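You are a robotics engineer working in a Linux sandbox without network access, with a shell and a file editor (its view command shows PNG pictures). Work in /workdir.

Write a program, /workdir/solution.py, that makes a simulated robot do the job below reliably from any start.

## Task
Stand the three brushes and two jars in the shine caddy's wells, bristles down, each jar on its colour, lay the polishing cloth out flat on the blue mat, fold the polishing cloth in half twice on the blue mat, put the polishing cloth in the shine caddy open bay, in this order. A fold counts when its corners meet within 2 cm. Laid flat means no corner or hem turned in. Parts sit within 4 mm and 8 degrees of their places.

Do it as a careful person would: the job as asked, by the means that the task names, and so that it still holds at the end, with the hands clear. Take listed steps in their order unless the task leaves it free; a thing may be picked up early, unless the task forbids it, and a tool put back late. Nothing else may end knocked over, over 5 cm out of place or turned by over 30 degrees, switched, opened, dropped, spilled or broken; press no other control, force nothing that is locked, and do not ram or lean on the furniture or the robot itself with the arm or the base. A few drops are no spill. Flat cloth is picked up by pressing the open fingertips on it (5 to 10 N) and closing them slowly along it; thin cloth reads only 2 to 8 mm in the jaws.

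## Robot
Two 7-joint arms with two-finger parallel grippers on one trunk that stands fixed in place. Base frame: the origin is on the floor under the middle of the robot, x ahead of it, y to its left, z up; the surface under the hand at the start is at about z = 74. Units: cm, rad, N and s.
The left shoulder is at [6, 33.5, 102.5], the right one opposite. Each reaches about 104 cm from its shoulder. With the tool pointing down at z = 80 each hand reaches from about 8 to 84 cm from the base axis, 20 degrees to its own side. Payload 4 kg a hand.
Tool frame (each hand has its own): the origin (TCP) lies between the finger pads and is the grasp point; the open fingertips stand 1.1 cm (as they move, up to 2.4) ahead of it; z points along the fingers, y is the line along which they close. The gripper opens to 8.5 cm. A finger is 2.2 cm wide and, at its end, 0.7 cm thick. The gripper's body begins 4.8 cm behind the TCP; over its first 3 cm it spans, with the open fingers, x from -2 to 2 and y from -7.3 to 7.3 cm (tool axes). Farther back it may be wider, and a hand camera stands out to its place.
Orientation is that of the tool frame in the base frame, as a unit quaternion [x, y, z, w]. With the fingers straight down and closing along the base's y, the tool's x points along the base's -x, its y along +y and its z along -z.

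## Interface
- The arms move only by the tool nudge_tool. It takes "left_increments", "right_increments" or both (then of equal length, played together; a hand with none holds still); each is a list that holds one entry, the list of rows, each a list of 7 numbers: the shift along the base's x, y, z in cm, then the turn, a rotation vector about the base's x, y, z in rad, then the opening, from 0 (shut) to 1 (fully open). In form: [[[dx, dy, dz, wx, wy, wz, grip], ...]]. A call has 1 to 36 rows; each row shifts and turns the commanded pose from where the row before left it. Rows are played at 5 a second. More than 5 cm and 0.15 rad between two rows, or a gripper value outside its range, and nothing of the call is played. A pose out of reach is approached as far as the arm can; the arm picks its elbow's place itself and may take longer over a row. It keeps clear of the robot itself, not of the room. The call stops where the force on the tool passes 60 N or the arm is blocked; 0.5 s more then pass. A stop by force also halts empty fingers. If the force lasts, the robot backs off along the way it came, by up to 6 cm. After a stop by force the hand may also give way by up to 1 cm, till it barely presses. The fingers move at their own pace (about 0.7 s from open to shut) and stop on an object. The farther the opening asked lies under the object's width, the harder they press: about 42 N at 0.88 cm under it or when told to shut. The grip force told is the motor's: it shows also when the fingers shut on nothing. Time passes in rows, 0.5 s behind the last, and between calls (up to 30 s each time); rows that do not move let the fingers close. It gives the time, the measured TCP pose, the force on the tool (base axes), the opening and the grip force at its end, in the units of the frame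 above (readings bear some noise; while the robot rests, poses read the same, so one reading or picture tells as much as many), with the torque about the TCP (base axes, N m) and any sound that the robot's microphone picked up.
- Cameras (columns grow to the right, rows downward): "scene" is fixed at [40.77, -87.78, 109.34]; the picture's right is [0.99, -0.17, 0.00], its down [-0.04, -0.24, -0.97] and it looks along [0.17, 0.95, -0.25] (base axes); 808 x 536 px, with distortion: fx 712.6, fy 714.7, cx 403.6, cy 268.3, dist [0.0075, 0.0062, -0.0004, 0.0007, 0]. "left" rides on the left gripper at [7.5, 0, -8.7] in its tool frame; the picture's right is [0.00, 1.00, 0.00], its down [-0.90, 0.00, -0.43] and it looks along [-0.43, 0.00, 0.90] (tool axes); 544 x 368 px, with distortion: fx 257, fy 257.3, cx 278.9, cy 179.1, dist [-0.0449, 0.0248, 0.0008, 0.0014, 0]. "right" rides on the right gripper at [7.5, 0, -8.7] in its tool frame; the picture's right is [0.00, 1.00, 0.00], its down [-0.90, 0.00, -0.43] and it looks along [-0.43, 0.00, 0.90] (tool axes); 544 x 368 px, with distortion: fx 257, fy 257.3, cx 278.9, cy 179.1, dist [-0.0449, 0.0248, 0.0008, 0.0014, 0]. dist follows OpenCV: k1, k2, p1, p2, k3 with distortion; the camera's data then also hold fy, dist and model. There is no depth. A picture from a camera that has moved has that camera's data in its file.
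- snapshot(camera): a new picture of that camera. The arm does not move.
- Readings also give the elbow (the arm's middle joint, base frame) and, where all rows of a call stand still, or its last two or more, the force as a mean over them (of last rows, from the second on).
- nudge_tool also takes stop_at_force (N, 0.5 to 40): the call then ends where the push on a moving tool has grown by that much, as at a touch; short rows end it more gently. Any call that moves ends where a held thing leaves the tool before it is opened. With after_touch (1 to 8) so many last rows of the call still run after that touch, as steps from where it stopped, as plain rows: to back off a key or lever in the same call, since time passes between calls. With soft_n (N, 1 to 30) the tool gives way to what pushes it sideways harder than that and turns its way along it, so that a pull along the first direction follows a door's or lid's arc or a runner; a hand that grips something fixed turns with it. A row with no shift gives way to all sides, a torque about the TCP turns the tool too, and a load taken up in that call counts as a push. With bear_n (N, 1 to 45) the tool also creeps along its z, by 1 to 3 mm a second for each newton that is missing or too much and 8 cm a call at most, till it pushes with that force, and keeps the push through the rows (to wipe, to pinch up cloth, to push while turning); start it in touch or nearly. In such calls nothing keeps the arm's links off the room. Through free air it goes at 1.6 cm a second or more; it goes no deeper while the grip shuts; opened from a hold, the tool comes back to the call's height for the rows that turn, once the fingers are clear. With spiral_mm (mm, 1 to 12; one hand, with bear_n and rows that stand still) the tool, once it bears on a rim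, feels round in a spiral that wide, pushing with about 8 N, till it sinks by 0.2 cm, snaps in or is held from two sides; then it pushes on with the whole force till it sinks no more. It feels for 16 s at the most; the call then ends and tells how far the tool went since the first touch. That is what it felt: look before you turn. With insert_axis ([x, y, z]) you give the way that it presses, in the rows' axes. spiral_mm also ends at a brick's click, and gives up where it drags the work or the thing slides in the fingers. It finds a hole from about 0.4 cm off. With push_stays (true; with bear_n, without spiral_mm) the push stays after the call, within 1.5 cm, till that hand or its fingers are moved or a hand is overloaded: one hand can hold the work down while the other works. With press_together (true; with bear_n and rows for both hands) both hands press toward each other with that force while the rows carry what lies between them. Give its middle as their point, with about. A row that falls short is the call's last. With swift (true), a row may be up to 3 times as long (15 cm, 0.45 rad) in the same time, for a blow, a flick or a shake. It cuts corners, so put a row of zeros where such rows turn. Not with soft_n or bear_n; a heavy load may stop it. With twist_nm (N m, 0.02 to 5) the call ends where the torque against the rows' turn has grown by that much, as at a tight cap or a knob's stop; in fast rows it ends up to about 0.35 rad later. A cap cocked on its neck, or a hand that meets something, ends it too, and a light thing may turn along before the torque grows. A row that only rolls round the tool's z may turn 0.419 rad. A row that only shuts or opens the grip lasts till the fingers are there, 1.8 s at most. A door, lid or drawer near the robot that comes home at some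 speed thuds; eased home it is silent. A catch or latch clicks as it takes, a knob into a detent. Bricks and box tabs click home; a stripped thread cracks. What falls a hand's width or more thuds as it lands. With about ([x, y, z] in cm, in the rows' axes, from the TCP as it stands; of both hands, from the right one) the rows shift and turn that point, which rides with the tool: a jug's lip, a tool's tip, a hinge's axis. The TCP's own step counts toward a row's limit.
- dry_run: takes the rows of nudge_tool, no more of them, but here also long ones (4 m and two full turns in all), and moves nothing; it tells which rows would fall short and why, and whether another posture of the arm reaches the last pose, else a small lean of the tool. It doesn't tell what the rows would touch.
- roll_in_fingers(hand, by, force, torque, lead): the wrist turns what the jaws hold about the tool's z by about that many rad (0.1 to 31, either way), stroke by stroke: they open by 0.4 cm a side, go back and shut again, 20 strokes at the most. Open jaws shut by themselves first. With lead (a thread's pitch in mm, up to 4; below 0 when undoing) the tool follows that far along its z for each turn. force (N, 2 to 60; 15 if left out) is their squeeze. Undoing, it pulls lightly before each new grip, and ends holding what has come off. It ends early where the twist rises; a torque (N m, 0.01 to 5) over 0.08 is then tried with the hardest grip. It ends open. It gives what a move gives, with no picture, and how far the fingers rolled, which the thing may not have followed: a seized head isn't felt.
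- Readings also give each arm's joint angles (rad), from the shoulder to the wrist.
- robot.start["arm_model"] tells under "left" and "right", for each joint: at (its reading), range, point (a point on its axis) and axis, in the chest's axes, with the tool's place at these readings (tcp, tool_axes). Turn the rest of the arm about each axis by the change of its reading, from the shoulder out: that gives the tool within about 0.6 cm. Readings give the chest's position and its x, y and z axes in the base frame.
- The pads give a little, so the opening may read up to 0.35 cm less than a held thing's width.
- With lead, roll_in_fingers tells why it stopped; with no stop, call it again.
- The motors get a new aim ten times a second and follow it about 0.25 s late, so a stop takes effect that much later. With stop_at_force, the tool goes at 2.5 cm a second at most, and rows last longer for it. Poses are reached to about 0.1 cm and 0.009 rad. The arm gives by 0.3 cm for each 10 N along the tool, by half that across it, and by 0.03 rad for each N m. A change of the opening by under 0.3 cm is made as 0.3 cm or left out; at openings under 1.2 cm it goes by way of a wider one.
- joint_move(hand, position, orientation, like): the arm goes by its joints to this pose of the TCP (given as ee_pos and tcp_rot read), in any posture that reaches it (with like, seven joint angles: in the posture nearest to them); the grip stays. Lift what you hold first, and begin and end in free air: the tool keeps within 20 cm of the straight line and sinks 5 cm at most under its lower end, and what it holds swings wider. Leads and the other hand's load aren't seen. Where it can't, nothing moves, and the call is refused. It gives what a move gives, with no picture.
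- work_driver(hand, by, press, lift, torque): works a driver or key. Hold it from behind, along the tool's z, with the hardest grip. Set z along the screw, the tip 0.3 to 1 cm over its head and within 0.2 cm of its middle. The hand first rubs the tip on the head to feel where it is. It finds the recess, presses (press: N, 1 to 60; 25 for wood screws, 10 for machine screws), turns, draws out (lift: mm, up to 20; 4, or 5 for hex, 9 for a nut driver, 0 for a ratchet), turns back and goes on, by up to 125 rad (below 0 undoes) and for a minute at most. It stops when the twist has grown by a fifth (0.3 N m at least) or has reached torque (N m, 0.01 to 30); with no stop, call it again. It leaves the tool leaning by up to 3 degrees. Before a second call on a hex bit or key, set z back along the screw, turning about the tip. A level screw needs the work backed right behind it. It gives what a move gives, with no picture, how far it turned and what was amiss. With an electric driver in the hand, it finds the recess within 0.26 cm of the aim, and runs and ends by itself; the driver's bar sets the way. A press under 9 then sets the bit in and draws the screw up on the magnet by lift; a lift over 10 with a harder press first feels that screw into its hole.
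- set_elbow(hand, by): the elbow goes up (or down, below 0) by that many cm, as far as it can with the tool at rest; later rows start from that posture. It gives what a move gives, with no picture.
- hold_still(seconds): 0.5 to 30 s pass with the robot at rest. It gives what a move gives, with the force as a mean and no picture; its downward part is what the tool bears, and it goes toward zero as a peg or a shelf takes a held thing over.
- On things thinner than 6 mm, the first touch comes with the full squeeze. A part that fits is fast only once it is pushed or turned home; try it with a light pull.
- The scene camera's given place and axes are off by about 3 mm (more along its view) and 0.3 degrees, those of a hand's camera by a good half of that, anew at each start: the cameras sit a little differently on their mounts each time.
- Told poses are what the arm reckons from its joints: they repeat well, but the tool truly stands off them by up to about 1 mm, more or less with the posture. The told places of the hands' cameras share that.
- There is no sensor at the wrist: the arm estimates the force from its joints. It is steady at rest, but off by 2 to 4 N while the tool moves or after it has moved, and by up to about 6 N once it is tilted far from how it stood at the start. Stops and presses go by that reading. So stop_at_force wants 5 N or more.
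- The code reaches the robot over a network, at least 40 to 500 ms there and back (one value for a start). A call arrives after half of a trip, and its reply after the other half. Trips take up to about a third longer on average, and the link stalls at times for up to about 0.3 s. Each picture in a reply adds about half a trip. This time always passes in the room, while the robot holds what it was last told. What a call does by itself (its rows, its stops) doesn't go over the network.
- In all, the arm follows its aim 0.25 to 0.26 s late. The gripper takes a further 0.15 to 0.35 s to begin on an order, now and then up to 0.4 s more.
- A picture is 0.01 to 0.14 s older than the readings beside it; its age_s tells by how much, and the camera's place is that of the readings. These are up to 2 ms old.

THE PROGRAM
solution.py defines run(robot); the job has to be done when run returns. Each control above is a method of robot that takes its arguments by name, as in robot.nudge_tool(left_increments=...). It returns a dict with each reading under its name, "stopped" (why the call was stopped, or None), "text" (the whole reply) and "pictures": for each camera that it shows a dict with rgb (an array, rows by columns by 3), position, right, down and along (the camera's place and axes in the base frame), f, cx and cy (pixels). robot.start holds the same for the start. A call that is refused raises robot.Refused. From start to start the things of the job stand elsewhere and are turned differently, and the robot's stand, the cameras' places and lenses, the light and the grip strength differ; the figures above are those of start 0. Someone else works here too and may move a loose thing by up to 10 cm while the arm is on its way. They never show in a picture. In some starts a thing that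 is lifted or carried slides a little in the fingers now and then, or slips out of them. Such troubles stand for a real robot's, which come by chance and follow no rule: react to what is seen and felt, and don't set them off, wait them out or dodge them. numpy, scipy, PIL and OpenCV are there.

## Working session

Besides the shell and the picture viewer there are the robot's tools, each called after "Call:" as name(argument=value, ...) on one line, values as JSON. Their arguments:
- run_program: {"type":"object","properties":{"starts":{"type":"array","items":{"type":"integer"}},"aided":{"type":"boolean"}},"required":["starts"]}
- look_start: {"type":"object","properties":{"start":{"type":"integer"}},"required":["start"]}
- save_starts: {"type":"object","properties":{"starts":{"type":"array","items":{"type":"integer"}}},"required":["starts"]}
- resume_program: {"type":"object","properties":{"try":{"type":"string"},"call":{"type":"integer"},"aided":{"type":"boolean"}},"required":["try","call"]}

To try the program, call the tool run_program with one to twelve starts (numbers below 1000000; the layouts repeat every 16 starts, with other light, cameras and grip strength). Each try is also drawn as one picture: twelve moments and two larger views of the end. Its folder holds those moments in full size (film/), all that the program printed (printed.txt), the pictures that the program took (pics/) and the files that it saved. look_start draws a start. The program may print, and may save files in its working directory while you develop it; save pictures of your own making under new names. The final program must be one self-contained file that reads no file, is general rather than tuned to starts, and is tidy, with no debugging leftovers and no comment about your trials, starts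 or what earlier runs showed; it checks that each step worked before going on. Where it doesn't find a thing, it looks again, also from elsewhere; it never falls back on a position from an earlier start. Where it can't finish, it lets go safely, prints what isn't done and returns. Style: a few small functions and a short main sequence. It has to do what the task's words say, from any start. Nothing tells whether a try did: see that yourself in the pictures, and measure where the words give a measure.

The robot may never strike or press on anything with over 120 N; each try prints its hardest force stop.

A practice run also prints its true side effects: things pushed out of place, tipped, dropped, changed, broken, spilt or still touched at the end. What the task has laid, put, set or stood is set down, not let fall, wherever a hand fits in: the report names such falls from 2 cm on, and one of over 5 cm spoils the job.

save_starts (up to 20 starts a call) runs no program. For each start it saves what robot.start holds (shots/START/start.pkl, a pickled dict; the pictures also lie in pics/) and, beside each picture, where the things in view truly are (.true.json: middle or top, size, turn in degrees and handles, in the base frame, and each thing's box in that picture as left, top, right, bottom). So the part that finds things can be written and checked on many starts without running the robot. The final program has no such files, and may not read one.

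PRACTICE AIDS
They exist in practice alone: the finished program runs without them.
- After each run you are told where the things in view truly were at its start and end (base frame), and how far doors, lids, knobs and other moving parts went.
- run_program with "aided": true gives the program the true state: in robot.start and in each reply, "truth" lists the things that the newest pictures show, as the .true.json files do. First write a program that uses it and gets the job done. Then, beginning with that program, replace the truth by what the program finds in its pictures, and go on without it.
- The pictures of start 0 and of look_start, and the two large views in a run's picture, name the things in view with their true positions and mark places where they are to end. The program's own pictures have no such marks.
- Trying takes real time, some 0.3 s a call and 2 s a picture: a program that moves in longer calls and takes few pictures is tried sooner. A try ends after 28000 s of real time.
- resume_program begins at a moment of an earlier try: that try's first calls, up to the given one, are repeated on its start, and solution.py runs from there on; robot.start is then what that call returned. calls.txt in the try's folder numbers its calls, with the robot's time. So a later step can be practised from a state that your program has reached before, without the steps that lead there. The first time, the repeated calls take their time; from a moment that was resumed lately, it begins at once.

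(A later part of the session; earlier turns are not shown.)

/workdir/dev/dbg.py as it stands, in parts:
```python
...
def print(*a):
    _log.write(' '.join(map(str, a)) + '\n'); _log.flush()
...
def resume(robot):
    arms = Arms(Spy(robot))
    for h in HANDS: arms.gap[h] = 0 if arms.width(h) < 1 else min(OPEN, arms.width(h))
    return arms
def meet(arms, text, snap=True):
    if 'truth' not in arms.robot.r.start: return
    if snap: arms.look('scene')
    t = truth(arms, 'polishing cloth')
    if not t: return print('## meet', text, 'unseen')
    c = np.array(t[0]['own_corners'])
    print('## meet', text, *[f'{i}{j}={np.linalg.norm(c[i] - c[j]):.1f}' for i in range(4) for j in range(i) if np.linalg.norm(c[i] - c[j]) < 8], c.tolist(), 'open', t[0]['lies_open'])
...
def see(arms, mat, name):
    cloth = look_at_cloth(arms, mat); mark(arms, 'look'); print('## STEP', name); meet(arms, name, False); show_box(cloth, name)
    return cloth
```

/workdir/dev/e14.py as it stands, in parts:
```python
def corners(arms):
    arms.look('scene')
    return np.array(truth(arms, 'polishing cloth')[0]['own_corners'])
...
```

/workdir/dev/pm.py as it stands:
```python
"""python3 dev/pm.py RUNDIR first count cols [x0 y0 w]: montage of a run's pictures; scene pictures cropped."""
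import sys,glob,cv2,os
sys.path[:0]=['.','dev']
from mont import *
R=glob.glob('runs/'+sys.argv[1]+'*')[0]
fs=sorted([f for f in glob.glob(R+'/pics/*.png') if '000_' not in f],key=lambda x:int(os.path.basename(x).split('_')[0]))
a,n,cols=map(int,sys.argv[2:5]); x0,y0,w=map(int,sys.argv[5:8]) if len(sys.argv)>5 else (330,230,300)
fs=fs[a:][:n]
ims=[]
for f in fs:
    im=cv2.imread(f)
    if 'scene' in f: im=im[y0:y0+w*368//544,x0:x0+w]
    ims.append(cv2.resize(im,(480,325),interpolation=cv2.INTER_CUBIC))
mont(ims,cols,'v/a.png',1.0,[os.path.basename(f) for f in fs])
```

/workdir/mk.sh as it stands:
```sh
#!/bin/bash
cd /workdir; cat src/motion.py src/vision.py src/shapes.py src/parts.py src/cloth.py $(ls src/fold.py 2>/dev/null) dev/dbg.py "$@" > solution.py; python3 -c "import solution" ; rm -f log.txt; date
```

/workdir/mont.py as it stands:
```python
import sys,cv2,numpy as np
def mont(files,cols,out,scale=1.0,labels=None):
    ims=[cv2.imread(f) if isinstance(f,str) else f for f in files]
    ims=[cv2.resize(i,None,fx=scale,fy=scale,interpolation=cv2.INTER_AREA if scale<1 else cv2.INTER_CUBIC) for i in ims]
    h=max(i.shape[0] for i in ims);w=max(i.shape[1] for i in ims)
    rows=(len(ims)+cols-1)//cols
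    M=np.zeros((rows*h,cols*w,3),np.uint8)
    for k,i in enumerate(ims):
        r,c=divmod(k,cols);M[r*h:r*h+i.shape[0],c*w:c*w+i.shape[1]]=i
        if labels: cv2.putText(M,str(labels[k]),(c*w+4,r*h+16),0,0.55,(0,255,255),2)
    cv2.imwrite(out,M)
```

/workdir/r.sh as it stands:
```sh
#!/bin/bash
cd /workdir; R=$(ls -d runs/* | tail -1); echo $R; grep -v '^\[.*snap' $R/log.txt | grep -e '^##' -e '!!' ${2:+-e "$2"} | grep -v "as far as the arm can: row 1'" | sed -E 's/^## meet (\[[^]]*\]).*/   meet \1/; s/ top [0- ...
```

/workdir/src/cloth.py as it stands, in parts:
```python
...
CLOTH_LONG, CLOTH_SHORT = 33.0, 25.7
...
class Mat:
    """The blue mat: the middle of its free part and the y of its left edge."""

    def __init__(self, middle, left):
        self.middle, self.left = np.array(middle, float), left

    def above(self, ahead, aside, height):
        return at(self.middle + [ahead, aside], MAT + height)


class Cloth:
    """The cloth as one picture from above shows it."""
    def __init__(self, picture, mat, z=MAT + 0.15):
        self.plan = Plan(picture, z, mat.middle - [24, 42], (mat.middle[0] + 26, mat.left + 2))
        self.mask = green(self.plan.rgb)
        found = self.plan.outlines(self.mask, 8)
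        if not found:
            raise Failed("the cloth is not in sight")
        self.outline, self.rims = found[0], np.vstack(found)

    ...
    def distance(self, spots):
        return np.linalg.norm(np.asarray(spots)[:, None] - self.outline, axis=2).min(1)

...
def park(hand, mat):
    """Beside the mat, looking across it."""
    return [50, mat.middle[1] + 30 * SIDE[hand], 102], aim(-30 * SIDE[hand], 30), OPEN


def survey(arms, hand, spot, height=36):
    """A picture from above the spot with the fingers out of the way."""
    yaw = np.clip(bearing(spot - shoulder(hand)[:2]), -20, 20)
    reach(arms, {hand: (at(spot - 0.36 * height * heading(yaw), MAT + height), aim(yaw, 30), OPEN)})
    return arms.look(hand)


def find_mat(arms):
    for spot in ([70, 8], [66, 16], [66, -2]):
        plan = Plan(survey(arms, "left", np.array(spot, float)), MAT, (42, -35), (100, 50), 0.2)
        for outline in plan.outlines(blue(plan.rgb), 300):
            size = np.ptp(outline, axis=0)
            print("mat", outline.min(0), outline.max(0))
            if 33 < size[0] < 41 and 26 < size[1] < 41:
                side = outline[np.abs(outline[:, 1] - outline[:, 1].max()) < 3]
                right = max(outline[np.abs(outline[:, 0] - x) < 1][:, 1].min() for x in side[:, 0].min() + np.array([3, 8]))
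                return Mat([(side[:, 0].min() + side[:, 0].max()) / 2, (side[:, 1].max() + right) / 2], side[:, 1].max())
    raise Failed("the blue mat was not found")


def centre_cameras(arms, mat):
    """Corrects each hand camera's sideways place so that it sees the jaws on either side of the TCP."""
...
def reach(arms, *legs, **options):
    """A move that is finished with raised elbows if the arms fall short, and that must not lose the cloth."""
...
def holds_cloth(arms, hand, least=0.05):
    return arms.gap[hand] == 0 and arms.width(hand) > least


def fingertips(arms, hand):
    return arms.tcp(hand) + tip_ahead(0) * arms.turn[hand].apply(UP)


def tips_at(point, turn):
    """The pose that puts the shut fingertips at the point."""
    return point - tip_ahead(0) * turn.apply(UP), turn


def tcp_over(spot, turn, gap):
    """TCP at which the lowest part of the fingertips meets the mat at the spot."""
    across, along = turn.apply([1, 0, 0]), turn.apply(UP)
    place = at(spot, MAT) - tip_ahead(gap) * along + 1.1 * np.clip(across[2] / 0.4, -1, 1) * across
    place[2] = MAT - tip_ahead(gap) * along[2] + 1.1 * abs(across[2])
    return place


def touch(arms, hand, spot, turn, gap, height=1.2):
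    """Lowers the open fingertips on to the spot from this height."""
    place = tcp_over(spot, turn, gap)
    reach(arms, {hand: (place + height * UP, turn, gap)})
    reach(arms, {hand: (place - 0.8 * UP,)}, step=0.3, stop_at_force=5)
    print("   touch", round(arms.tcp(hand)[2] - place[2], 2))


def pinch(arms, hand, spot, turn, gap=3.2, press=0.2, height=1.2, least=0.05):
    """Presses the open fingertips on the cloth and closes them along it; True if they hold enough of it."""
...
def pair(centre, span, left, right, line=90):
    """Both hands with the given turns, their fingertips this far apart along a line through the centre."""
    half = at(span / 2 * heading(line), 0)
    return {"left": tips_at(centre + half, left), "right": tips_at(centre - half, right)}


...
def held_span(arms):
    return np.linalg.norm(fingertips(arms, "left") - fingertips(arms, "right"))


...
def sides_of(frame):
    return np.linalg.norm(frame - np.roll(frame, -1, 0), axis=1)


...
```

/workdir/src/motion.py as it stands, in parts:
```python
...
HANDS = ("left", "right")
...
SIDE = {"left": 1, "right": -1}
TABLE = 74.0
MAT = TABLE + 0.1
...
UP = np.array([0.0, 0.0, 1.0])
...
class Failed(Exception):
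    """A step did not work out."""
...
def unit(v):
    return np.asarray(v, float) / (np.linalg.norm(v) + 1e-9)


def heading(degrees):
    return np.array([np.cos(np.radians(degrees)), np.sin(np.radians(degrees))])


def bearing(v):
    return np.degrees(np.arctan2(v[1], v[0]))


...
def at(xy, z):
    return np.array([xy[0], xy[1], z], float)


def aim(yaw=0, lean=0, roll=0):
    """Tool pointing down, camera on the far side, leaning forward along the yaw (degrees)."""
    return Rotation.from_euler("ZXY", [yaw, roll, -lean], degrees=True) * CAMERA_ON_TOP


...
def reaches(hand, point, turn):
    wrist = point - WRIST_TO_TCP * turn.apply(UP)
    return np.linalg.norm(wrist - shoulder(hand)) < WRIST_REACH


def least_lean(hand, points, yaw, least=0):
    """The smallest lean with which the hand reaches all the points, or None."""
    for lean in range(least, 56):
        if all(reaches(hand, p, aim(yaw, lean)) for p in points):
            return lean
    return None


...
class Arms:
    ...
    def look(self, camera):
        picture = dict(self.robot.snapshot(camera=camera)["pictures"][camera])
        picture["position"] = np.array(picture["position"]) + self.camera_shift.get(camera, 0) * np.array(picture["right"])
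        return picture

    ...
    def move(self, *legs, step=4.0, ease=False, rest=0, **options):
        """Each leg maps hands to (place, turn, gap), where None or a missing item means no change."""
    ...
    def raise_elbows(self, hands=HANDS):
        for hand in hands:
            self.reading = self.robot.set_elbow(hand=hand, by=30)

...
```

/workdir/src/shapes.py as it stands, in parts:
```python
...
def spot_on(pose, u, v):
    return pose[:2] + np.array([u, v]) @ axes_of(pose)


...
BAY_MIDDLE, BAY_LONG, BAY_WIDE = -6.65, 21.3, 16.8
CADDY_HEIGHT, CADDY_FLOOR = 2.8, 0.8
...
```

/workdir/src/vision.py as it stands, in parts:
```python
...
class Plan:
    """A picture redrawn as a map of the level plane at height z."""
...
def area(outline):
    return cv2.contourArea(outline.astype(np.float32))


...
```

```bash
cd /workdir; diff dev/cloth_v7.py src/cloth.py | grep '^<' | cut -c3- | head -150
```

```text
ROUNDS = 6
    for hand in HANDS:
        arms.untwist(hand, *park(hand, mat)[:2])
def pat(arms, paths, floor=MAT):
    """Each hand presses its shut fingertips straight down on its spots, one after the other."""
    turns = {hand: aim(0, least_lean(hand, [at(spot, MAT + 8) for spot in spots], 0, 5) or 50) for hand, spots in paths.items()}

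    def over(index, height):
        return {hand: (tcp_over(spots[index], turns[hand], 0) + (floor - MAT + height) * UP, turns[hand], 0.1)
                for hand, spots in paths.items()}

    reach(arms, over(0, 8))
    count = len(next(iter(paths.values())))
    reach(arms, *[over(index, height) for index in range(count) for height in (2.2, -0.1, -0.1, 2.2)], over(-1, 8), step=0.9)


        span = stretch(arms, lambda span: abreast(mat.above(2, 0, 25), span, 40), 43)
    lay_towards(arms, mat, stretch(arms, lambda span: facing(mat.above(-5, 0, 36), span, 20), CLOTH_SHORT - 4.7))
    lay_sideways(arms, mat, stretch(arms, lambda span: in_line(mat.above(0, 6, 28), span, 40), CLOTH_LONG - 4.2))
def lies_flat(cloth, mat, slack=1.0):
    """Whether the outline is that of the whole cloth, with straight sides and all corners, lengthwise on the mat."""
    sides = np.linalg.norm(frame - np.roll(frame, -1, 0), axis=1)
    beyond = np.abs(frame - mat.middle) - [18.5, mat.left - mat.middle[1]]
    if slack == 1: print("## flat?", frame.mean(0).round(1), sides.round(1), cloth.distance(frame).round(1), dents.max().round(1), beyond.max().round(1), round(area(cloth.outline)))
    return (np.all(sides > np.array([CLOTH_LONG, CLOTH_SHORT] * 2) - slack * np.array([1.4, 0.9] * 2)) and beyond.max() < 1.0
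            and cloth.distance(frame).max() < 1.2 * slack and dents.max() < 0.8 * slack
            and area(cloth.outline) > (1 - 0.06 * slack) * CLOTH_LONG * CLOTH_SHORT)
def press_corners(arms, cloth):
    paths = [[corner + depth * unit(np.sign(frame.mean(0) - corner)) for depth in (3.6, 2.2, 0.8)] for corner in frame]
    pat(arms, {"left": paths[0], "right": paths[3]})
    pat(arms, {"left": paths[1], "right": paths[2]})
    for _ in range(ROUNDS):
            cloth = look_at_cloth(arms, mat)
            mark(arms, "look")
            if lies_flat(cloth, mat, 2.2):
                print("## STEP pat"); lies_flat(cloth, mat)
                press_corners(arms, cloth)
                cloth = look_at_cloth(arms, mat)
                mark(arms, "look")
            if lies_flat(cloth, mat):
                print("## STEP flat")
                return cloth
            stale = [] if not hem or share > before + 0.05 else [hem] + stale * (share < 0.88)
            print(f"## STEP {hem}")
    cloth = look_at_cloth(arms, mat); mark(arms, "look"); lies_flat(cloth, mat)
```

```bash
cd /workdir; cp src/fold.py dev/fold_v5.py; cat > src/fold.py <<'EOF'


# ---------------------------------------------------------------- folding the cloth and putting it away

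OVERHANG = 1.9
FOLD_LINE = 8.0


def show_box(cloth, what):
    frame = cloth.frame()
    print("## box", what, frame.mean(0).round(1), sides_of(frame).round(1), cloth.distance(frame).round(1), np.round(sorted(cv2.minAreaRect(cloth.outline.astype(np.float32))[1]), 1), round(area(cloth.outline)))


def check_fold(cloth, long):
    """Layers whose corners miss each other show as an outline that is too large or has blunt corners."""
    frame = cloth.frame()
    excess = sides_of(frame) - [long, CLOTH_SHORT / 2] * 2
    if excess.max() > 1.5 or excess.min() < -1.8 or cloth.distance(frame).max() > 1.8:
        raise Failed("the fold is not true")
    return cloth


def fold_lengthwise(arms, mat, cloth):
    """Lifts the flat cloth by the middles of its short edges and lays it down doubled, the crease on the right."""
    far_left, near_left, near_right, far_right = cloth.frame()
    far, near = (far_left + far_right) / 2, (near_left + near_right) / 2
    along = unit(far - near)
    reach(arms, {"left": park("left", mat)})
    for hand, spot, lean in (("right", near + 0.9 * along, 25), ("left", far - 2.4 * along, 38)):
        turn = aim(bearing(along), lean)
        over = tcp_over(spot, turn, 2.2)
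        arms.raise_elbows([hand])
        reach(arms, {hand: (over + [-2, 5 * SIDE[hand], 10], turn, 2.2)}, {hand: (over + 3 * UP,)})
        if not any(pinch(arms, hand, spot, turn, gap, press, least=0.145) for gap, press in ((2.2, 0.25), (2.8, 0.35))):
            raise Failed("the cloth's edge could not be pinched")
        if hand == "right":
            reach(arms, {hand: tips_at(fingertips(arms, hand) + 0.5 * UP, aim(0, 25, 25))})
    span, line = held_span(arms), np.clip(FOLD_LINE - mat.middle[1], -5, 5)

    def pose(aside, height):
        return pair(mat.above(-1.2, line + aside, height), span, aim(0, 40), aim(0, 25, 25), 0)

    reach(arms, pose(-line, 14), step=2)
    reach(arms, pose(8.5, 14), ease=True, rest=4, step=1.5)
    meet(arms, "hang1")
    reach(arms, pose(7.5, 11.5), pose(3.5, 9.6), pose(-2, 4.6), pose(-5, 2.2), pose(-6.5, 1.3), step=1.5)
    arms.move({hand: (None, None, 2.5) for hand in HANDS}, rest=1)
    reach(arms, {hand: (arms.place[hand] + [0, -1, 4],) for hand in HANDS},
          {hand: (arms.place[hand] + [-4, 12 * SIDE[hand], 12],) for hand in HANDS})
    return check_fold(see(arms, mat, "f1"), CLOTH_LONG)


def slide_to_edge(arms, mat, cloth):
    """Slides the folded cloth under the fingertips till its near end juts over the table's edge; its frame."""
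    for _ in range(4):
        frame = cloth.frame()
        near, far = frame[1:3].mean(0), frame[[0, 3]].mean(0)
        shift = mat.edge - OVERHANG - near[0]
        print("## overhang", (mat.edge - frame[1:3, 0]).round(2))
        if abs(shift) < 0.35:
            return frame
        spot = near + [3.8, 0] if shift < 0 else far - [3.5, 0]
        turn = aim(0, least_lean("left", [at(spot, MAT + 8)], 0, 5))
        reach(arms, {"left": (tcp_over(spot, turn, 8) + 5 * UP, turn, 8)})
        touch(arms, "left", spot, turn, 8, 2.5)
        end = arms.place["left"] + [shift + 0.2 * np.sign(shift), 0, -0.3]
        reach(arms, {"left": (arms.place["left"] - 0.25 * UP,)}, {"left": (end,)}, step=0.6, rest=1)
        reach(arms, {"left": (end + 6 * UP,)})
        cloth = Cloth(survey(arms, "left", np.array([mat.edge + 12, near[1]])), mat, MAT + 0.3)
        meet(arms, "slid")
    raise Failed("the cloth could not be slid to the table's edge")


def holding_end(width, middle, height, tilt, yaw=0, gap=None, apart=0):
    """Both hands at the corners of the cloth's end, their pads in one plane that is tilted away from the robot."""
    along = at(np.sin(np.radians(tilt)) * heading(yaw), -np.cos(np.radians(tilt)))
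    poses = {}
    for hand, inset, back, lean in (("left", 1.9, 0.4, 48), ("right", 1.3, 0, 22)):
        tips = at(middle + SIDE[hand] * (width / 2 - inset + apart) * heading(yaw + 90), MAT + height) - back * along
        poses[hand] = (*tips_at(tips, aim(yaw - 90 * SIDE[hand], lean, tilt * SIDE[hand])), gap)
    return poses


def take_end(arms, mat, cloth, thickness):
    """Takes all layers of the cloth's near end by their faces and lifts it; the width and the y of that end."""
    left, right = slide_to_edge(arms, mat, cloth)[1:3]
    width, y, yaw = np.linalg.norm(left - right), (left[1] + right[1]) / 2, np.clip(bearing(left - right) - 90, -5, 5)
    depth = (left[0] + right[0]) / 2 + 2.0 - mat.edge

    def pose(ahead, height, tilt=76, gap=None, apart=0):
        return holding_end(width, np.array([mat.edge + ahead, y]), height, tilt, yaw, gap, apart)

    arms.raise_elbows()
    reach(arms, pose(5, 18, 35, 7.5, 4), pose(0, 7, 60), pose(-2.2, 4), step=3)
    reach(arms, pose(-2.2, -0.3), pose(0.3, -0.3), pose(0.3, 1.3), pose(-0.1, 3.0), step=1.2)
    reach(arms, pose(-0.2, 2.5, gap=5), pose(-0.5, 2.0, gap=2.4), rest=2, step=1)
    reach(arms, pose(depth + 0.2, 2.2), rest=1, step=0.5)
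    arms.look("right"); arms.look("left")
    arms.move(pose(depth, 1.4, gap=0), rest=2)
    print("## w", arms.width("left"), arms.width("right"))
    meet(arms, "gripped")
    if not all(holds_cloth(arms, hand, thickness) for hand in HANDS):
        arms.move(pose(depth, 1.8, gap=2.4), rest=2)
        reach(arms, pose(-4, 2.5), pose(0, 18, 35, apart=5), step=2)
        raise Failed("the fingers did not get all layers")
    reach(arms, pose(2.3, 6, 58), step=2)
    return width, y


def leave_end(arms, width, middle, height, tilt, yaw=0):
    """Opens the fingers a little and draws them back off the cloth's end."""
    arms.move({hand: (None, None, 1.6) for hand in HANDS}, rest=1)
    back = middle - 3.5 * np.sin(np.radians(tilt + 10)) * heading(yaw)
    reach(arms, holding_end(width, back, height + 2.2, tilt, yaw), step=1)
    reach(arms, holding_end(width, back, 16, 20, yaw, apart=5))


def fold_crosswise(arms, mat, cloth):
    """Draws the doubled cloth's free end over the table's edge on to the mat and lays the held end back on it."""
    width, y = take_end(arms, mat, cloth, 0.15)
    start = mat.near + 0.8

    def pose(x, height, tilt):
        return holding_end(width, np.array([x, y]), height, tilt)

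    reach(arms, pose(mat.edge + 4, 20, 30), pose(mat.edge - 2.7, 34, 10), step=2, rest=3)
    meet(arms, "hang2")
    reach(arms, pose(mat.edge - 2.7, 27, 10), pose(mat.edge + 5.3, 24, 5), pose(mat.edge + 13.3, 21, 5),
          pose(start + 24, 15.5, 15), pose(start + 16, 13, 8), step=1.5, rest=1)
    meet(arms, "half")
    end, yaw = lying_end(Cloth(arms.look("left"), mat, MAT + 0.25), start + 7)
    print("## end", end.round(2), round(yaw, 1))
    reach(arms, *[holding_end(width, end + ahead * heading(yaw), height, tilt, yaw)
                  for ahead, height, tilt in ((10, 9.5, 25), (5.5, 5.5, 36), (1.4, 2.0, 42))], step=1.2, rest=1)
    meet(arms, "down")
    leave_end(arms, width, end + 1.4 * heading(yaw), 2.0, 42, yaw)
    return check_fold(see(arms, mat, "f2"), CLOTH_LONG / 2)


def lying_end(cloth, limit):
    """The middle of the end that lies nearer to the robot than the limit, and the way into the cloth from there."""
    rim = cloth.outline[cloth.outline[:, 0] < limit]
    if len(rim) < 100 or not 11 < np.ptp(rim[:, 1]) < 16:
        raise Failed("the cloth's lower end is not in sight")
    left, right = (rim[np.argmax(rim @ [-1, side])] for side in (1, -1))
    return (left + right) / 2, np.clip(bearing(left - right) - 90, -10, 10)


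def put_away(arms, mat, cloth, caddy):
    """Lets the folded cloth hang by its corners and lays it into the bay, drawing it towards the robot."""
    width, y = take_end(arms, mat, cloth, 0.3)
    floor, end = caddy[2] + CADDY_FLOOR - MAT, BAY_MIDDLE - CLOTH_LONG / 4 + 1.6

    def pose(ahead, height, tilt):
        return holding_end(width, spot_on(caddy, end + ahead, 0), floor + height, tilt, caddy[3])

    reach(arms, holding_end(width, np.array([mat.edge + 8, y]), 15, 25), holding_end(width, np.array([mat.edge + 13, y]), 21, 15), step=2)
    reach(arms, pose(14, 20, 15), ease=True, step=3, rest=3)
    meet(arms, "hang3")
    reach(arms, pose(14, 14, 15), pose(11, 12, 20), pose(4.5, 5.8, 26), pose(0, 2.2, 28), step=1.2, rest=1)
    meet(arms, "down3")
    leave_end(arms, width, spot_on(caddy, end, 0), floor + 2.2, 28, caddy[3])
EOF
python3 - <<'EOF'
import re
s=open('/workdir/src/cloth.py').read()
s=s.replace('''    """The blue mat: the middle of its free part and the y of its left edge."""

    def __init__(self, middle, left):
        self.middle, self.left = np.array(middle, float), left
''','''    """The blue mat: the middle of its free part, the y of its left edge, and the x of its and the table's near edges."""

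    def __init__(self, middle, left, near, edge):
        self.middle, self.left, self.near, self.edge = np.array(middle, float), left, near, edge
''')
s=s.replace("mat.middle - [24, 42]","mat.middle - [29, 42]")
s=s.replace('''        plan = Plan(survey(arms, "left", np.array(spot, float)), MAT, (42, -35), (100, 50), 0.2)
''','''        picture = survey(arms, "left", np.array(spot, float))
        plan = Plan(picture, MAT, (42, -35), (100, 50), 0.2)
''')
s=s.replace('''                return Mat([(side[:, 0].min() + side[:, 0].max()) / 2, (side[:, 1].max() + right) / 2], side[:, 1].max())
''','''                near, (far, left) = side[:, 0].min(), side.max(0)
                return Mat([(near + far) / 2, (left + right) / 2], left, near, table_edge(picture, near, spot[1]))
''')
s=s.replace('''def find_mat(arms):''','''def table_edge(picture, near, y):
    """The x of the strongest step in colour in front of the mat."""
    plan = Plan(picture, TABLE, (near - 9, y - 15), (near - 1, y + 15))
    shade = np.log(cv2.GaussianBlur(plan.rgb, (0, 0), 1) + 10.0)
    return plan.xy[0, np.linalg.norm(np.median(shade[:, 4:] - shade[:, :-4], 0), axis=1).argmax() + 2, 0]


def find_mat(arms):''')
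open('/workdir/src/cloth.py','w').write(s)
EOF
cat > dev/e35.py <<'EOF'
def run(robot):
    arms = resume(robot)
    mat = find_mat(arms)
    print('## mat', mat.middle, mat.left, mat.near, mat.edge)
    centre_cameras(arms, mat)
    cloth = see(arms, mat, 'start')
    cloth = fold_lengthwise(arms, mat, cloth)
    cloth = fold_crosswise(arms, mat, cloth)
    put_away(arms, mat, cloth, np.array([71, -5.5, MAT - 0.8, -8]))
    see(arms, mat, 'moved')
EOF
./mk.sh dev/e35.py
```

```text
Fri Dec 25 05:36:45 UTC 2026
```

Call:
resume_program(try="061_start11", call=81, aided=true)

```text
start 11: the program crashed; ended at 215 s after 38 calls; force stops 0; side effects: none; picture: runs/074_start11/film.png
truly, at the start (base frame, cm): black cream jar middle [65.2, -23.6, 76.9], turned 0.0 degrees; brown cream jar middle [57.4, -23.6, 76.9], turned 0.0 degrees; dauber brush middle [71.8, -23.3, 78.7], turned -90.0 degrees; dauber brush middle [71.8, -31.3, 78.7], turned -90.0 degrees; shine brush middle [61.2, -31.3, 76.8], turned 0.0 degrees; polishing cloth middle [78.1, -6.7, 76.0], its own corners [[73.6, 1.4, 74.2], [69.3, -7.6, 74.5], [84.9, -9.7, 74.2], [84.1, 0.9, 74.3]], 24% lying open; blue mat top [70.8, 3.0, 74.1], turned -90.0 degrees; shine caddy open bay top [64.3, -27.3, 74.8], turned 0.0 degrees; navy cream jar middle [57.3, 26.3, 76.1], turned -90.0 degrees; thumb nut middle [55.8, -41.2, 74.7], turned -90.0 degrees; suede brush middle [68.3, 26.3, 76.0], turned -2.0 degrees; spacer middle [55.8, -46.8, 75.7], turned -90.0 degrees; thumb nut middle [62.0, -41.2, 74.7], turned -90.0 degrees; spacer middle [62.0, -46.8, 75.7], turned -90.0 degrees; sole brush middle [56.3, -56.5, 76.0], turned -88.0 degrees; thumb nut middle [68.2, -41.2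, 74.7], turned -90.0 degrees
truly, at the end (base frame, cm): black cream jar middle [65.2, -23.6, 76.9], turned 0.0 degrees; brown cream jar middle [57.4, -23.6, 76.9], turned 0.0 degrees; dauber brush middle [71.8, -23.3, 78.7], turned -90.0 degrees; dauber brush middle [71.8, -31.3, 78.7], turned -90.0 degrees; shine brush middle [61.2, -31.3, 76.8], turned 0.0 degrees; polishing cloth middle [68.2, 7.1, 74.5], its own corners [[85.2, 11.4, 74.5], [52.5, 12.5, 74.3], [51.3, 12.1, 74.2], [83.8, 13.7, 74.3]], 50% lying open; blue mat top [70.8, 3.0, 74.1], turned -90.0 degrees; shine caddy open bay top [64.3, -27.3, 74.8], turned 0.0 degrees; thumb nut middle [55.8, -41.2, 74.7], turned -90.0 degrees; thumb nut middle [62.0, -41.2, 74.7], turned -90.0 degrees; spacer middle [55.8, -46.8, 75.7], turned -90.0 degrees; spacer middle [62.0, -46.8, 75.7], turned -90.0 degrees; thumb nut middle [68.2, -41.2, 74.7], turned -90.0 degrees; shine caddy middle [71.0, -27.3, 75.4], turned 0.0 degrees; spacer middle [68.2, -46.8, 75.7], turned -90.0 degrees; navy cream jar middle [57.3, 26.3, 76.1], turned -90.0 degrees
truly, parts that move: brown carton right wall turns from 90 (shut) to 0 (open) degrees: 2 at the start, 2 to 2 on the way, 2 at the end; brown carton back bottom flap turns from 90 (shut) to 0 (open) degrees: 0 at the start, 0 to 0 on the way, 0 at the end; brown carton back wall turns from 90 (shut) to 0 (open) degrees: 178 at the start, 178 to 178 on the way, 178 at the end; brown carton right top flap turns from 90 (shut) to 0 (open) degrees: -0 at the start, -0 to -0 on the way, -0 at the end; brown carton right bottom flap turns from 90 (shut) to 0 (open) degrees: -0 at the start, -0 to -0 on the way, -0 at the end
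Traceback (most recent call last):
  File "solution.py", line 1380, in run
    cloth = fold_lengthwise(arms, mat, cloth)
  File "solution.py", line 1207, in fold_lengthwise
    return check_fold(see(arms, mat, "f1"), CLOTH_LONG)
  File "solution.py", line 1176, in check_fold
    raise Failed("the fold is not true")
<run_path>.Failed: the fold is not true
```

```bash
cd /workdir; ./r.sh 60 touch | grep -v -e look -e STEP; python3 dev/pm.py 074 -25 25 5 200 150 500
```

```text
runs/074_start11
## mat [71.   3.2] 20.800000000000004 52.8 49.10000000000007
## jaws [1.4100000000000006, -1.5300000000000007]
## jaws [1.5000000000000007, -1.4700000000000006]
## meet start [[85.8, -8.5, 74.5], [53.5, -9.7, 74.2], [53.5, 15.9, 74.2], [85.8, 16.1, 74.2]] open 0.98
## box start [69.8  3.5] [32.7 24.9 31.7 24.8] [0.8 0.1 0.2 0. ] [25.5 33.3] 800
   touch 0.3
## w r 0.0
   touch 0.32
## w r 0.28
   touch 0.31
## w l 0.16
## meet hang1 21=2.0 30=1.4 [[84.5, 18.3, 77.0], [52.7, 16.2, 76.6], [51.2, 17.2, 77.4], [83.5, 17.9, 76.1]] open 0.14
## meet f1 21=1.3 30=2.7 [[85.2, 11.4, 74.5], [52.5, 12.5, 74.3], [51.3, 12.1, 74.2], [83.8, 13.7, 74.3]] open 0.5
## box f1 [68.5  7.4] [34.  11.  31.8 14. ] [2.1 0.6 0.1 0.2] [13.5 33.7] 404
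```

View /workdir/v/a.png

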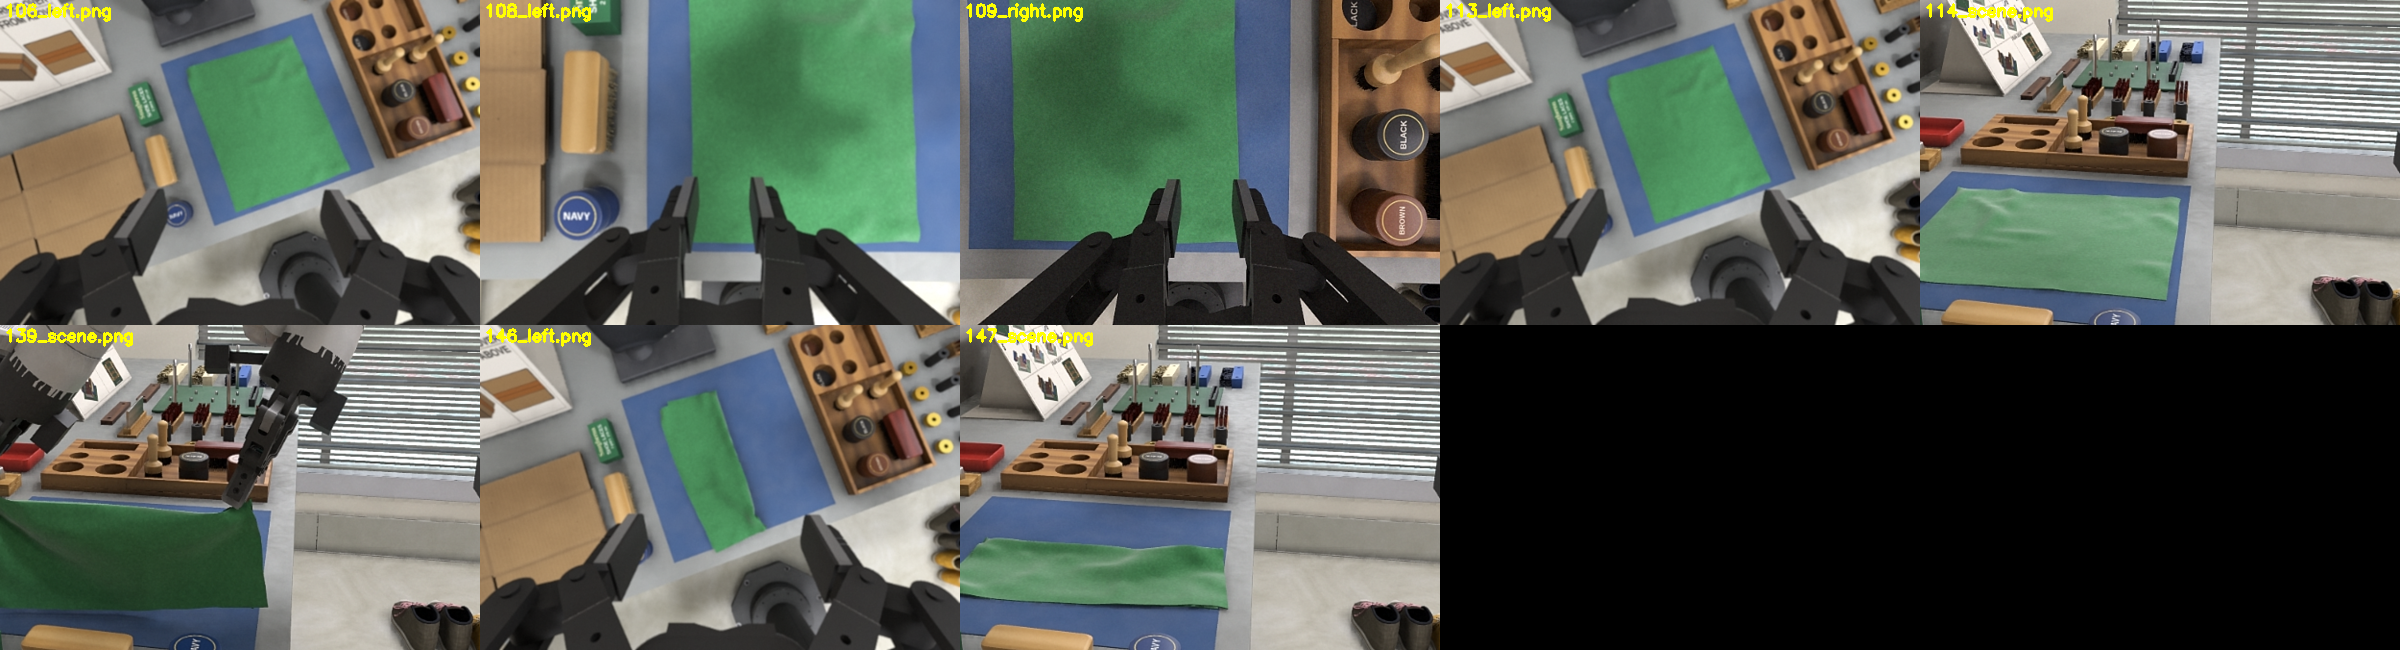

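```bash
cd /workdir; cp src/fold.py dev/fold_v6.py; cat > src/fold.py <<'EOF'


# ---------------------------------------------------------------- folding the cloth and putting it away

OVERHANG = 1.9


def show_box(cloth, what):
    frame = cloth.frame()
    print("## box", what, frame.mean(0).round(1), sides_of(frame).round(1), cloth.distance(frame).round(1), np.round(sorted(cv2.minAreaRect(cloth.outline.astype(np.float32))[1]), 1), round(area(cloth.outline)))


def slide(arms, spot, yaw, shift, by=0):
    """Presses the left hand's open fingertips on the cloth and takes it along by a shift and a turn."""
    lean = least_lean("left", [at(spot, MAT + 8), at(spot + shift, MAT + 8)], yaw, 0 if by else 5)
    turn = aim(yaw, lean)
    reach(arms, {"left": (tcp_over(spot, turn, 8) + 5 * UP, turn, 8)})
    touch(arms, "left", spot, turn, 8, 2.5)
    start = arms.place["left"] - 0.25 * UP
    reach(arms, {"left": (start,)}, *[{"left": (start + share * at(shift, -0.05), aim(yaw + share * by, lean))}
                                      for share in np.linspace(0, 1, 2 + int(abs(by) / 4))[1:]], step=0.6, rest=1)
    reach(arms, {"left": (arms.place["left"] + 6 * UP,)})


def turn_quarter(arms, mat, cloth, by):
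    """Turns the folded cloth where it lies, clear of the table's edge; the cloth as it then lies."""
    frame = cloth.frame()
    middle, radius = frame.mean(0), np.linalg.norm(frame[0] - frame[2]) / 2
    goal = np.array([max(middle[0], mat.edge + radius + 1), np.clip(middle[1], *(mat.middle[1] + np.array([-1, 1]) * max(16 - radius, 0)))])
    slide(arms, middle, -45 - by / 2, goal - middle, by - bearing(frame[0] + frame[3] - frame[1] - frame[2]))
    return see(arms, mat, "turned")


def slide_to_edge(arms, mat, cloth):
    """Slides the cloth till its near end juts over the table's edge; its frame."""
    for _ in range(4):
        frame = cloth.frame()
        near, far = frame[1:3].mean(0), frame[[0, 3]].mean(0)
        shift = mat.edge - OVERHANG - near[0]
        print("## overhang", (mat.edge - frame[1:3, 0]).round(2))
        if abs(shift) < 0.35:
            return frame
        slide(arms, near + [3.8, 0] if shift < 0 else far - [3.5, 0], 0, np.array([shift + 0.2 * np.sign(shift), 0]))
        cloth = Cloth(survey(arms, "left", np.array([mat.edge + 12, near[1]])), mat, MAT + 0.3)
        meet(arms, "slid")
    raise Failed("the cloth could not be slid to the table's edge")


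def holding_end(width, middle, height, tilt, yaw=0, gap=None, apart=0):
    """Both hands at the corners of the cloth's end, their pads in one plane that is tilted away from the robot."""
    along = at(np.sin(np.radians(tilt)) * heading(yaw), -np.cos(np.radians(tilt)))
    poses = {}
    for hand, inset, back, lean in (("left", 1.9, 0.4, 48), ("right", 1.4, 0, np.clip(40 - 1.4 * width, 5, 22))):
        tips = at(middle + SIDE[hand] * (width / 2 - inset + apart) * heading(yaw + 90), MAT + height) - back * along
        poses[hand] = (*tips_at(tips, aim(yaw - 90 * SIDE[hand], lean, tilt * SIDE[hand])), gap)
    return poses


def take_end(arms, mat, cloth, thickness):
    """Takes all layers of the cloth's near end by their faces and lifts it; the width and the y of that end."""
    left, right = slide_to_edge(arms, mat, cloth)[1:3]
    width, y, yaw = np.linalg.norm(left - right), (left[1] + right[1]) / 2, np.clip(bearing(left - right) - 90, -3, 3)
    depth = (left[0] + right[0]) / 2 + 2.0 - mat.edge

    def pose(ahead, height, tilt=76, gap=None, apart=0):
        return holding_end(width, np.array([mat.edge + ahead, y]), height, tilt, yaw, gap, apart)

    arms.raise_elbows()
    reach(arms, pose(5, 18, 35, 7.5, 2), pose(0, 6, 55), pose(-2.2, 2.5, 68), step=3)
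    reach(arms, pose(-2.2, -0.3), pose(0.3, -0.3), pose(0.3, 1.3), pose(-0.1, 3.0), step=1.2)
    reach(arms, pose(-0.2, 2.5, gap=5), pose(-0.5, 2.0, gap=2.4), rest=2, step=1)
    reach(arms, pose(depth + 0.2, 2.2), rest=1, step=0.5)
    arms.look("right"); arms.look("left")
    arms.move(pose(depth, 1.4, gap=0), rest=2)
    print("## w", arms.width("left"), arms.width("right"))
    meet(arms, "gripped")
    if not all(holds_cloth(arms, hand, thickness) for hand in HANDS):
        arms.move(pose(depth, 1.8, gap=2.4), rest=2)
        reach(arms, pose(-4, 2.5), pose(0, 18, 35, apart=5), step=2)
        raise Failed("the fingers did not get all layers")
    reach(arms, pose(2.3, 6, 55), step=2)
    return width, y


def leave_end(arms, width, middle, height, tilt, yaw=0):
    """Opens the fingers a little and draws them back off the cloth's end."""
    arms.move({hand: (None, None, 1.6) for hand in HANDS}, rest=1)
    back = middle - 3.5 * np.sin(np.radians(tilt + 10)) * heading(yaw)
    reach(arms, holding_end(width, back, height + 2.2, tilt, yaw), step=1)
    reach(arms, holding_end(width, back, 16, 20, yaw, apart=4))


def lying_end(cloth, limit, width):
    """The middle of the end that lies nearer to the robot than the limit, and the way into the cloth from there."""
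    rim = cloth.outline[cloth.outline[:, 0] < limit]
    if len(rim) < 100 or abs(np.ptp(rim[:, 1]) - width) > 3:
        raise Failed("the cloth's lower end is not in sight")
    left, right = (rim[np.argmax(rim @ [-1, side])] for side in (1, -1))
    return (left + right) / 2, np.clip(bearing(left - right) - 90, -10, 10)


def fold(arms, mat, cloth, length, thickness):
    """Draws the cloth's free end over the table's edge on to the mat and lays the held end back on it."""
    width, y = take_end(arms, mat, cloth, thickness)
    start = mat.near + 0.8

    def pose(x, height, tilt):
        poses = (holding_end(width, np.array([x, y]), height * length, tilt + more) for more in range(40))
        return next(pose for pose in poses if all(reaches(hand, *pose[hand][:2]) for hand in HANDS))

    reach(arms, pose(mat.edge + 4, 0.6, 30), pose(mat.edge - 2.7, 1.03, 10), step=2, rest=3)
    meet(arms, "hang")
    reach(arms, pose(mat.edge - 2.7, 0.82, 10), pose(mat.edge + 0.16 * length, 0.73, 5), pose(mat.edge + 0.4 * length, 0.64, 5),
          pose(start + 0.72 * length, 0.47, 8), pose(start + 0.48 * length, 0.39, 8), step=1.5, rest=1)
    meet(arms, "half")
    end, yaw = lying_end(Cloth(arms.look("left"), mat, MAT + 0.25), start + 0.2 * length, width)
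    print("## end", end.round(2), round(yaw, 1))
    reach(arms, *[holding_end(width, end + ahead * heading(yaw), height, tilt, yaw)
                  for ahead, height, tilt in ((0.3 * length, 0.29 * length, 25), (5, 5, 36), (1.4, 2.0, 42))], step=1.2, rest=1)
    meet(arms, "down")
    leave_end(arms, width, end + 1.4 * heading(yaw), 2.0, 42, yaw)
    return see(arms, mat, "folded")


def put_away(arms, mat, cloth, caddy):
    """Lets the folded cloth hang by its corners and lays it into the bay, drawing it towards the robot."""
    width, y = take_end(arms, mat, cloth, 0.3)
    floor, end = caddy[2] + CADDY_FLOOR - MAT, BAY_MIDDLE - CLOTH_LONG / 4 + 1.6

    def pose(ahead, height, tilt):
        return holding_end(width, spot_on(caddy, end + ahead, 0), floor + height, tilt, caddy[3])

    reach(arms, holding_end(width, np.array([mat.edge + 8, y]), 15, 25), holding_end(width, np.array([mat.edge + 13, y]), 21, 15), step=2)
    reach(arms, pose(14, 20, 15), ease=True, step=3, rest=3)
    meet(arms, "hang3")
    reach(arms, pose(14, 14, 15), pose(11, 12, 20), pose(4.5, 5.8, 26), pose(0, 2.2, 28), step=1.2, rest=1)
    meet(arms, "down3")
    leave_end(arms, width, spot_on(caddy, end, 0), floor + 2.2, 28, caddy[3])
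EOF
cat > dev/e35.py <<'EOF'
def run(robot):
    arms = resume(robot)
    mat = Mat([71, 3.2], 20.8, 52.8, 49.1)
    arms.camera_shift = {'left': 0.08, 'right': 0.02}
    cloth = see(arms, mat, 'start')
    cloth = turn_quarter(arms, mat, fold(arms, mat, cloth, CLOTH_LONG, 0.05), -90)
    cloth = turn_quarter(arms, mat, fold(arms, mat, cloth, CLOTH_SHORT, 0.15), 90)
    put_away(arms, mat, cloth, np.array([71, -5.5, MAT - 0.8, -8]))
    see(arms, mat, 'moved')
EOF
./mk.sh dev/e35.py
```

```text
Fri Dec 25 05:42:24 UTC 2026
```

Call:
resume_program(try="061_start11", call=81, aided=true)

```text
start 11: the program crashed; ended at 287 s after 86 calls; force stops 0; side effects: none; picture: runs/075_start11/film.png
truly, at the start (base frame, cm): black cream jar middle [65.2, -23.6, 76.9], turned 0.0 degrees; brown cream jar middle [57.4, -23.6, 76.9], turned 0.0 degrees; dauber brush middle [71.8, -23.3, 78.7], turned -90.0 degrees; dauber brush middle [71.8, -31.3, 78.7], turned -90.0 degrees; shine brush middle [61.2, -31.3, 76.8], turned 0.0 degrees; polishing cloth middle [78.1, -6.7, 76.0], its own corners [[73.6, 1.4, 74.2], [69.3, -7.6, 74.5], [84.9, -9.7, 74.2], [84.1, 0.9, 74.3]], 24% lying open; blue mat top [70.8, 3.0, 74.1], turned -90.0 degrees; shine caddy open bay top [64.3, -27.3, 74.8], turned 0.0 degrees; navy cream jar middle [57.3, 26.3, 76.1], turned -90.0 degrees; thumb nut middle [55.8, -41.2, 74.7], turned -90.0 degrees; suede brush middle [68.3, 26.3, 76.0], turned -2.0 degrees; spacer middle [55.8, -46.8, 75.7], turned -90.0 degrees; thumb nut middle [62.0, -41.2, 74.7], turned -90.0 degrees; spacer middle [62.0, -46.8, 75.7], turned -90.0 degrees; sole brush middle [56.3, -56.5, 76.0], turned -88.0 degrees; thumb nut middle [68.2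, -41.2, 74.7], turned -90.0 degrees
truly, at the end (base frame, cm): black cream jar middle [65.2, -23.6, 76.9], turned 0.0 degrees; brown cream jar middle [57.4, -23.6, 76.9], turned 0.0 degrees; dauber brush middle [71.8, -23.3, 78.7], turned -90.0 degrees; dauber brush middle [71.8, -31.3, 78.7], turned -90.0 degrees; shine brush middle [61.2, -31.3, 76.8], turned 0.0 degrees; polishing cloth middle [54.0, 4.8, 74.3], its own corners [[46.8, -7.4, 70.0], [47.5, 4.1, 66.7], [54.4, 16.1, 74.4], [49.3, 17.2, 75.1]], 41% lying open; blue mat top [70.8, 3.0, 74.1], turned -90.0 degrees; shine caddy open bay top [64.3, -27.3, 74.8], turned 0.0 degrees; thumb nut middle [55.8, -41.2, 74.7], turned -90.0 degrees; thumb nut middle [62.0, -41.2, 74.7], turned -90.0 degrees; spacer middle [55.8, -46.8, 75.7], turned -90.0 degrees; spacer middle [62.0, -46.8, 75.7], turned -90.0 degrees; thumb nut middle [68.2, -41.2, 74.7], turned -90.0 degrees; shine caddy middle [71.0, -27.3, 75.4], turned 0.0 degrees; spacer middle [68.2, -46.8, 75.7], turned -90.0 degrees; navy cream jar middle [57.3, 26.3, 76.1], turned -90.0 degrees
truly, parts that move: brown carton right bottom flap turns from 90 (shut) to 0 (open) degrees: -0 at the start, -0 to -0 on the way, -0 at the end; brown carton back bottom flap turns from 90 (shut) to 0 (open) degrees: 0 at the start, 0 to 0 on the way, 0 at the end; brown carton right wall turns from 90 (shut) to 0 (open) degrees: 2 at the start, 2 to 2 on the way, 2 at the end; brown carton back wall turns from 90 (shut) to 0 (open) degrees: 178 at the start, 178 to 178 on the way, 178 at the end; brown carton back top flap turns from 90 (shut) to 0 (open) degrees: 0 at the start, 0 to 0 on the way, 0 at the end
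Traceback (most recent call last):
  File "solution.py", line 1356, in run
    cloth = turn_quarter(arms, mat, fold(arms, mat, cloth, CLOTH_SHORT, 0.15), 90)
                                    ~~~~^^^^^^^^^^^^^^^^^^^^^^^^^^^^^^^^^^^^^
  File "solution.py", line 1261, in fold
    width, y = take_end(arms, mat, cloth, thickness)
               ~~~~~~~~^^^^^^^^^^^^^^^^^^^^^^^^^^^^^
  File "solution.py", line 1218, in take_end
    left, right = slide_to_edge(arms, mat, cloth)[1:3]
                  ~~~~~~~~~~~~~^^^^^^^^^^^^^^^^^^
  File "solution.py", line 1203, in slide_to_edge
    raise Failed("the cloth could not be slid to the table's edge")
<run_path>.Failed: the cloth could not be slid to the table's edge
```

```bash
cd /workdir; ./r.sh 60 touch | grep -v -e look -e STEP; python3 dev/pm.py 075 -40 40 6 200 150 500
```

```text
runs/075_start11
## meet start [[85.8, -8.5, 74.5], [53.5, -9.7, 74.2], [53.5, 15.9, 74.2], [85.8, 16.1, 74.2]] open 0.98
## box start [69.8  3.4] [32.7 24.9 31.7 24.8] [0.8 0.  0.3 0.1] [25.4 33.3] 800
## overhang [-4.67 -4.44]
   touch 0.19
## meet slid [[80.1, -8.7, 74.5], [47.6, -9.7, 73.3], [47.5, 15.9, 73.7], [79.8, 16.0, 74.2]] open 0.98
## overhang [1.65 1.14]
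   touch 0.1
## meet slid [[79.5, -8.8, 74.5], [47.1, -9.7, 73.2], [47.2, 16.0, 73.3], [79.3, 15.9, 74.2]] open 0.97
## overhang [1.88 1.62]
## w 0.2 0.2
## meet gripped [[79.5, -8.8, 74.5], [47.9, -9.5, 75.8], [48.1, 15.6, 75.8], [79.3, 15.9, 74.2]] open 0.96
## meet hang [[47.5, -9.3, 76.9], [46.0, -9.5, 109.6], [46.2, 15.6, 109.5], [47.9, 15.4, 77.1]] open 0.1
## meet half [[55.0, -8.9, 75.0], [69.1, -9.4, 88.5], [69.4, 15.6, 88.4], [55.5, 15.7, 75.4]] open 0.55
## end [55.05  2.9 ] -1.2
## meet down 10=2.5 32=1.9 [[54.8, -8.9, 74.7], [55.1, -9.4, 77.1], [56.0, 15.7, 77.2], [55.5, 15.7, 75.4]] open 0.5
## meet folded 10=0.7 32=0.4 [[54.8, -8.9, 74.2], [54.4, -9.5, 74.3], [55.1, 15.9, 75.2], [55.4, 16.0, 75.0]] open 0.51
## box folded [63.1  3.2] [16.3 25.6 16.4 26. ] [0.3 0.4 0.1 0.3] [16.6 26.4] 421
   touch 0.28
## meet turned 32=5.8 [[53.4, -7.4, 74.4], [52.1, 4.6, 74.2], [65.3, 13.1, 75.5], [60.8, 16.7, 75.4]] open 0.44
## box turned [62.8  3.1] [14.7 26.8 17.6 23.5] [0.9 0.3 5.6 0.1] [18.2 26.2] 361
## overhang [-12.81   0.87]
   touch 0.18
## meet slid 32=5.5 [[47.6, -7.7, 74.3], [47.2, 4.0, 70.3], [56.6, 14.4, 75.4], [51.8, 17.0, 75.4]] open 0.45
## overhang [-2.6   2.18]
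   touch 0.23
## meet slid 32=5.3 [[46.4, -7.6, 73.0], [47.0, 3.8, 68.7], [55.7, 15.4, 74.4], [50.8, 17.1, 75.3]] open 0.44
## overhang [-1.63  3.13]
   touch 0.23
## meet slid 32=5.2 [[46.3, -7.5, 71.2], [47.3, 4.1, 67.6], [54.9, 15.9, 74.4], [49.9, 17.2, 75.1]] open 0.43
## overhang [0.   2.54]
   touch 0.19
## meet slid 32=5.3 [[46.8, -7.4, 70.0], [47.5, 4.1, 66.7], [54.4, 16.1, 74.4], [49.3, 17.2, 75.1]] open 0.41
```

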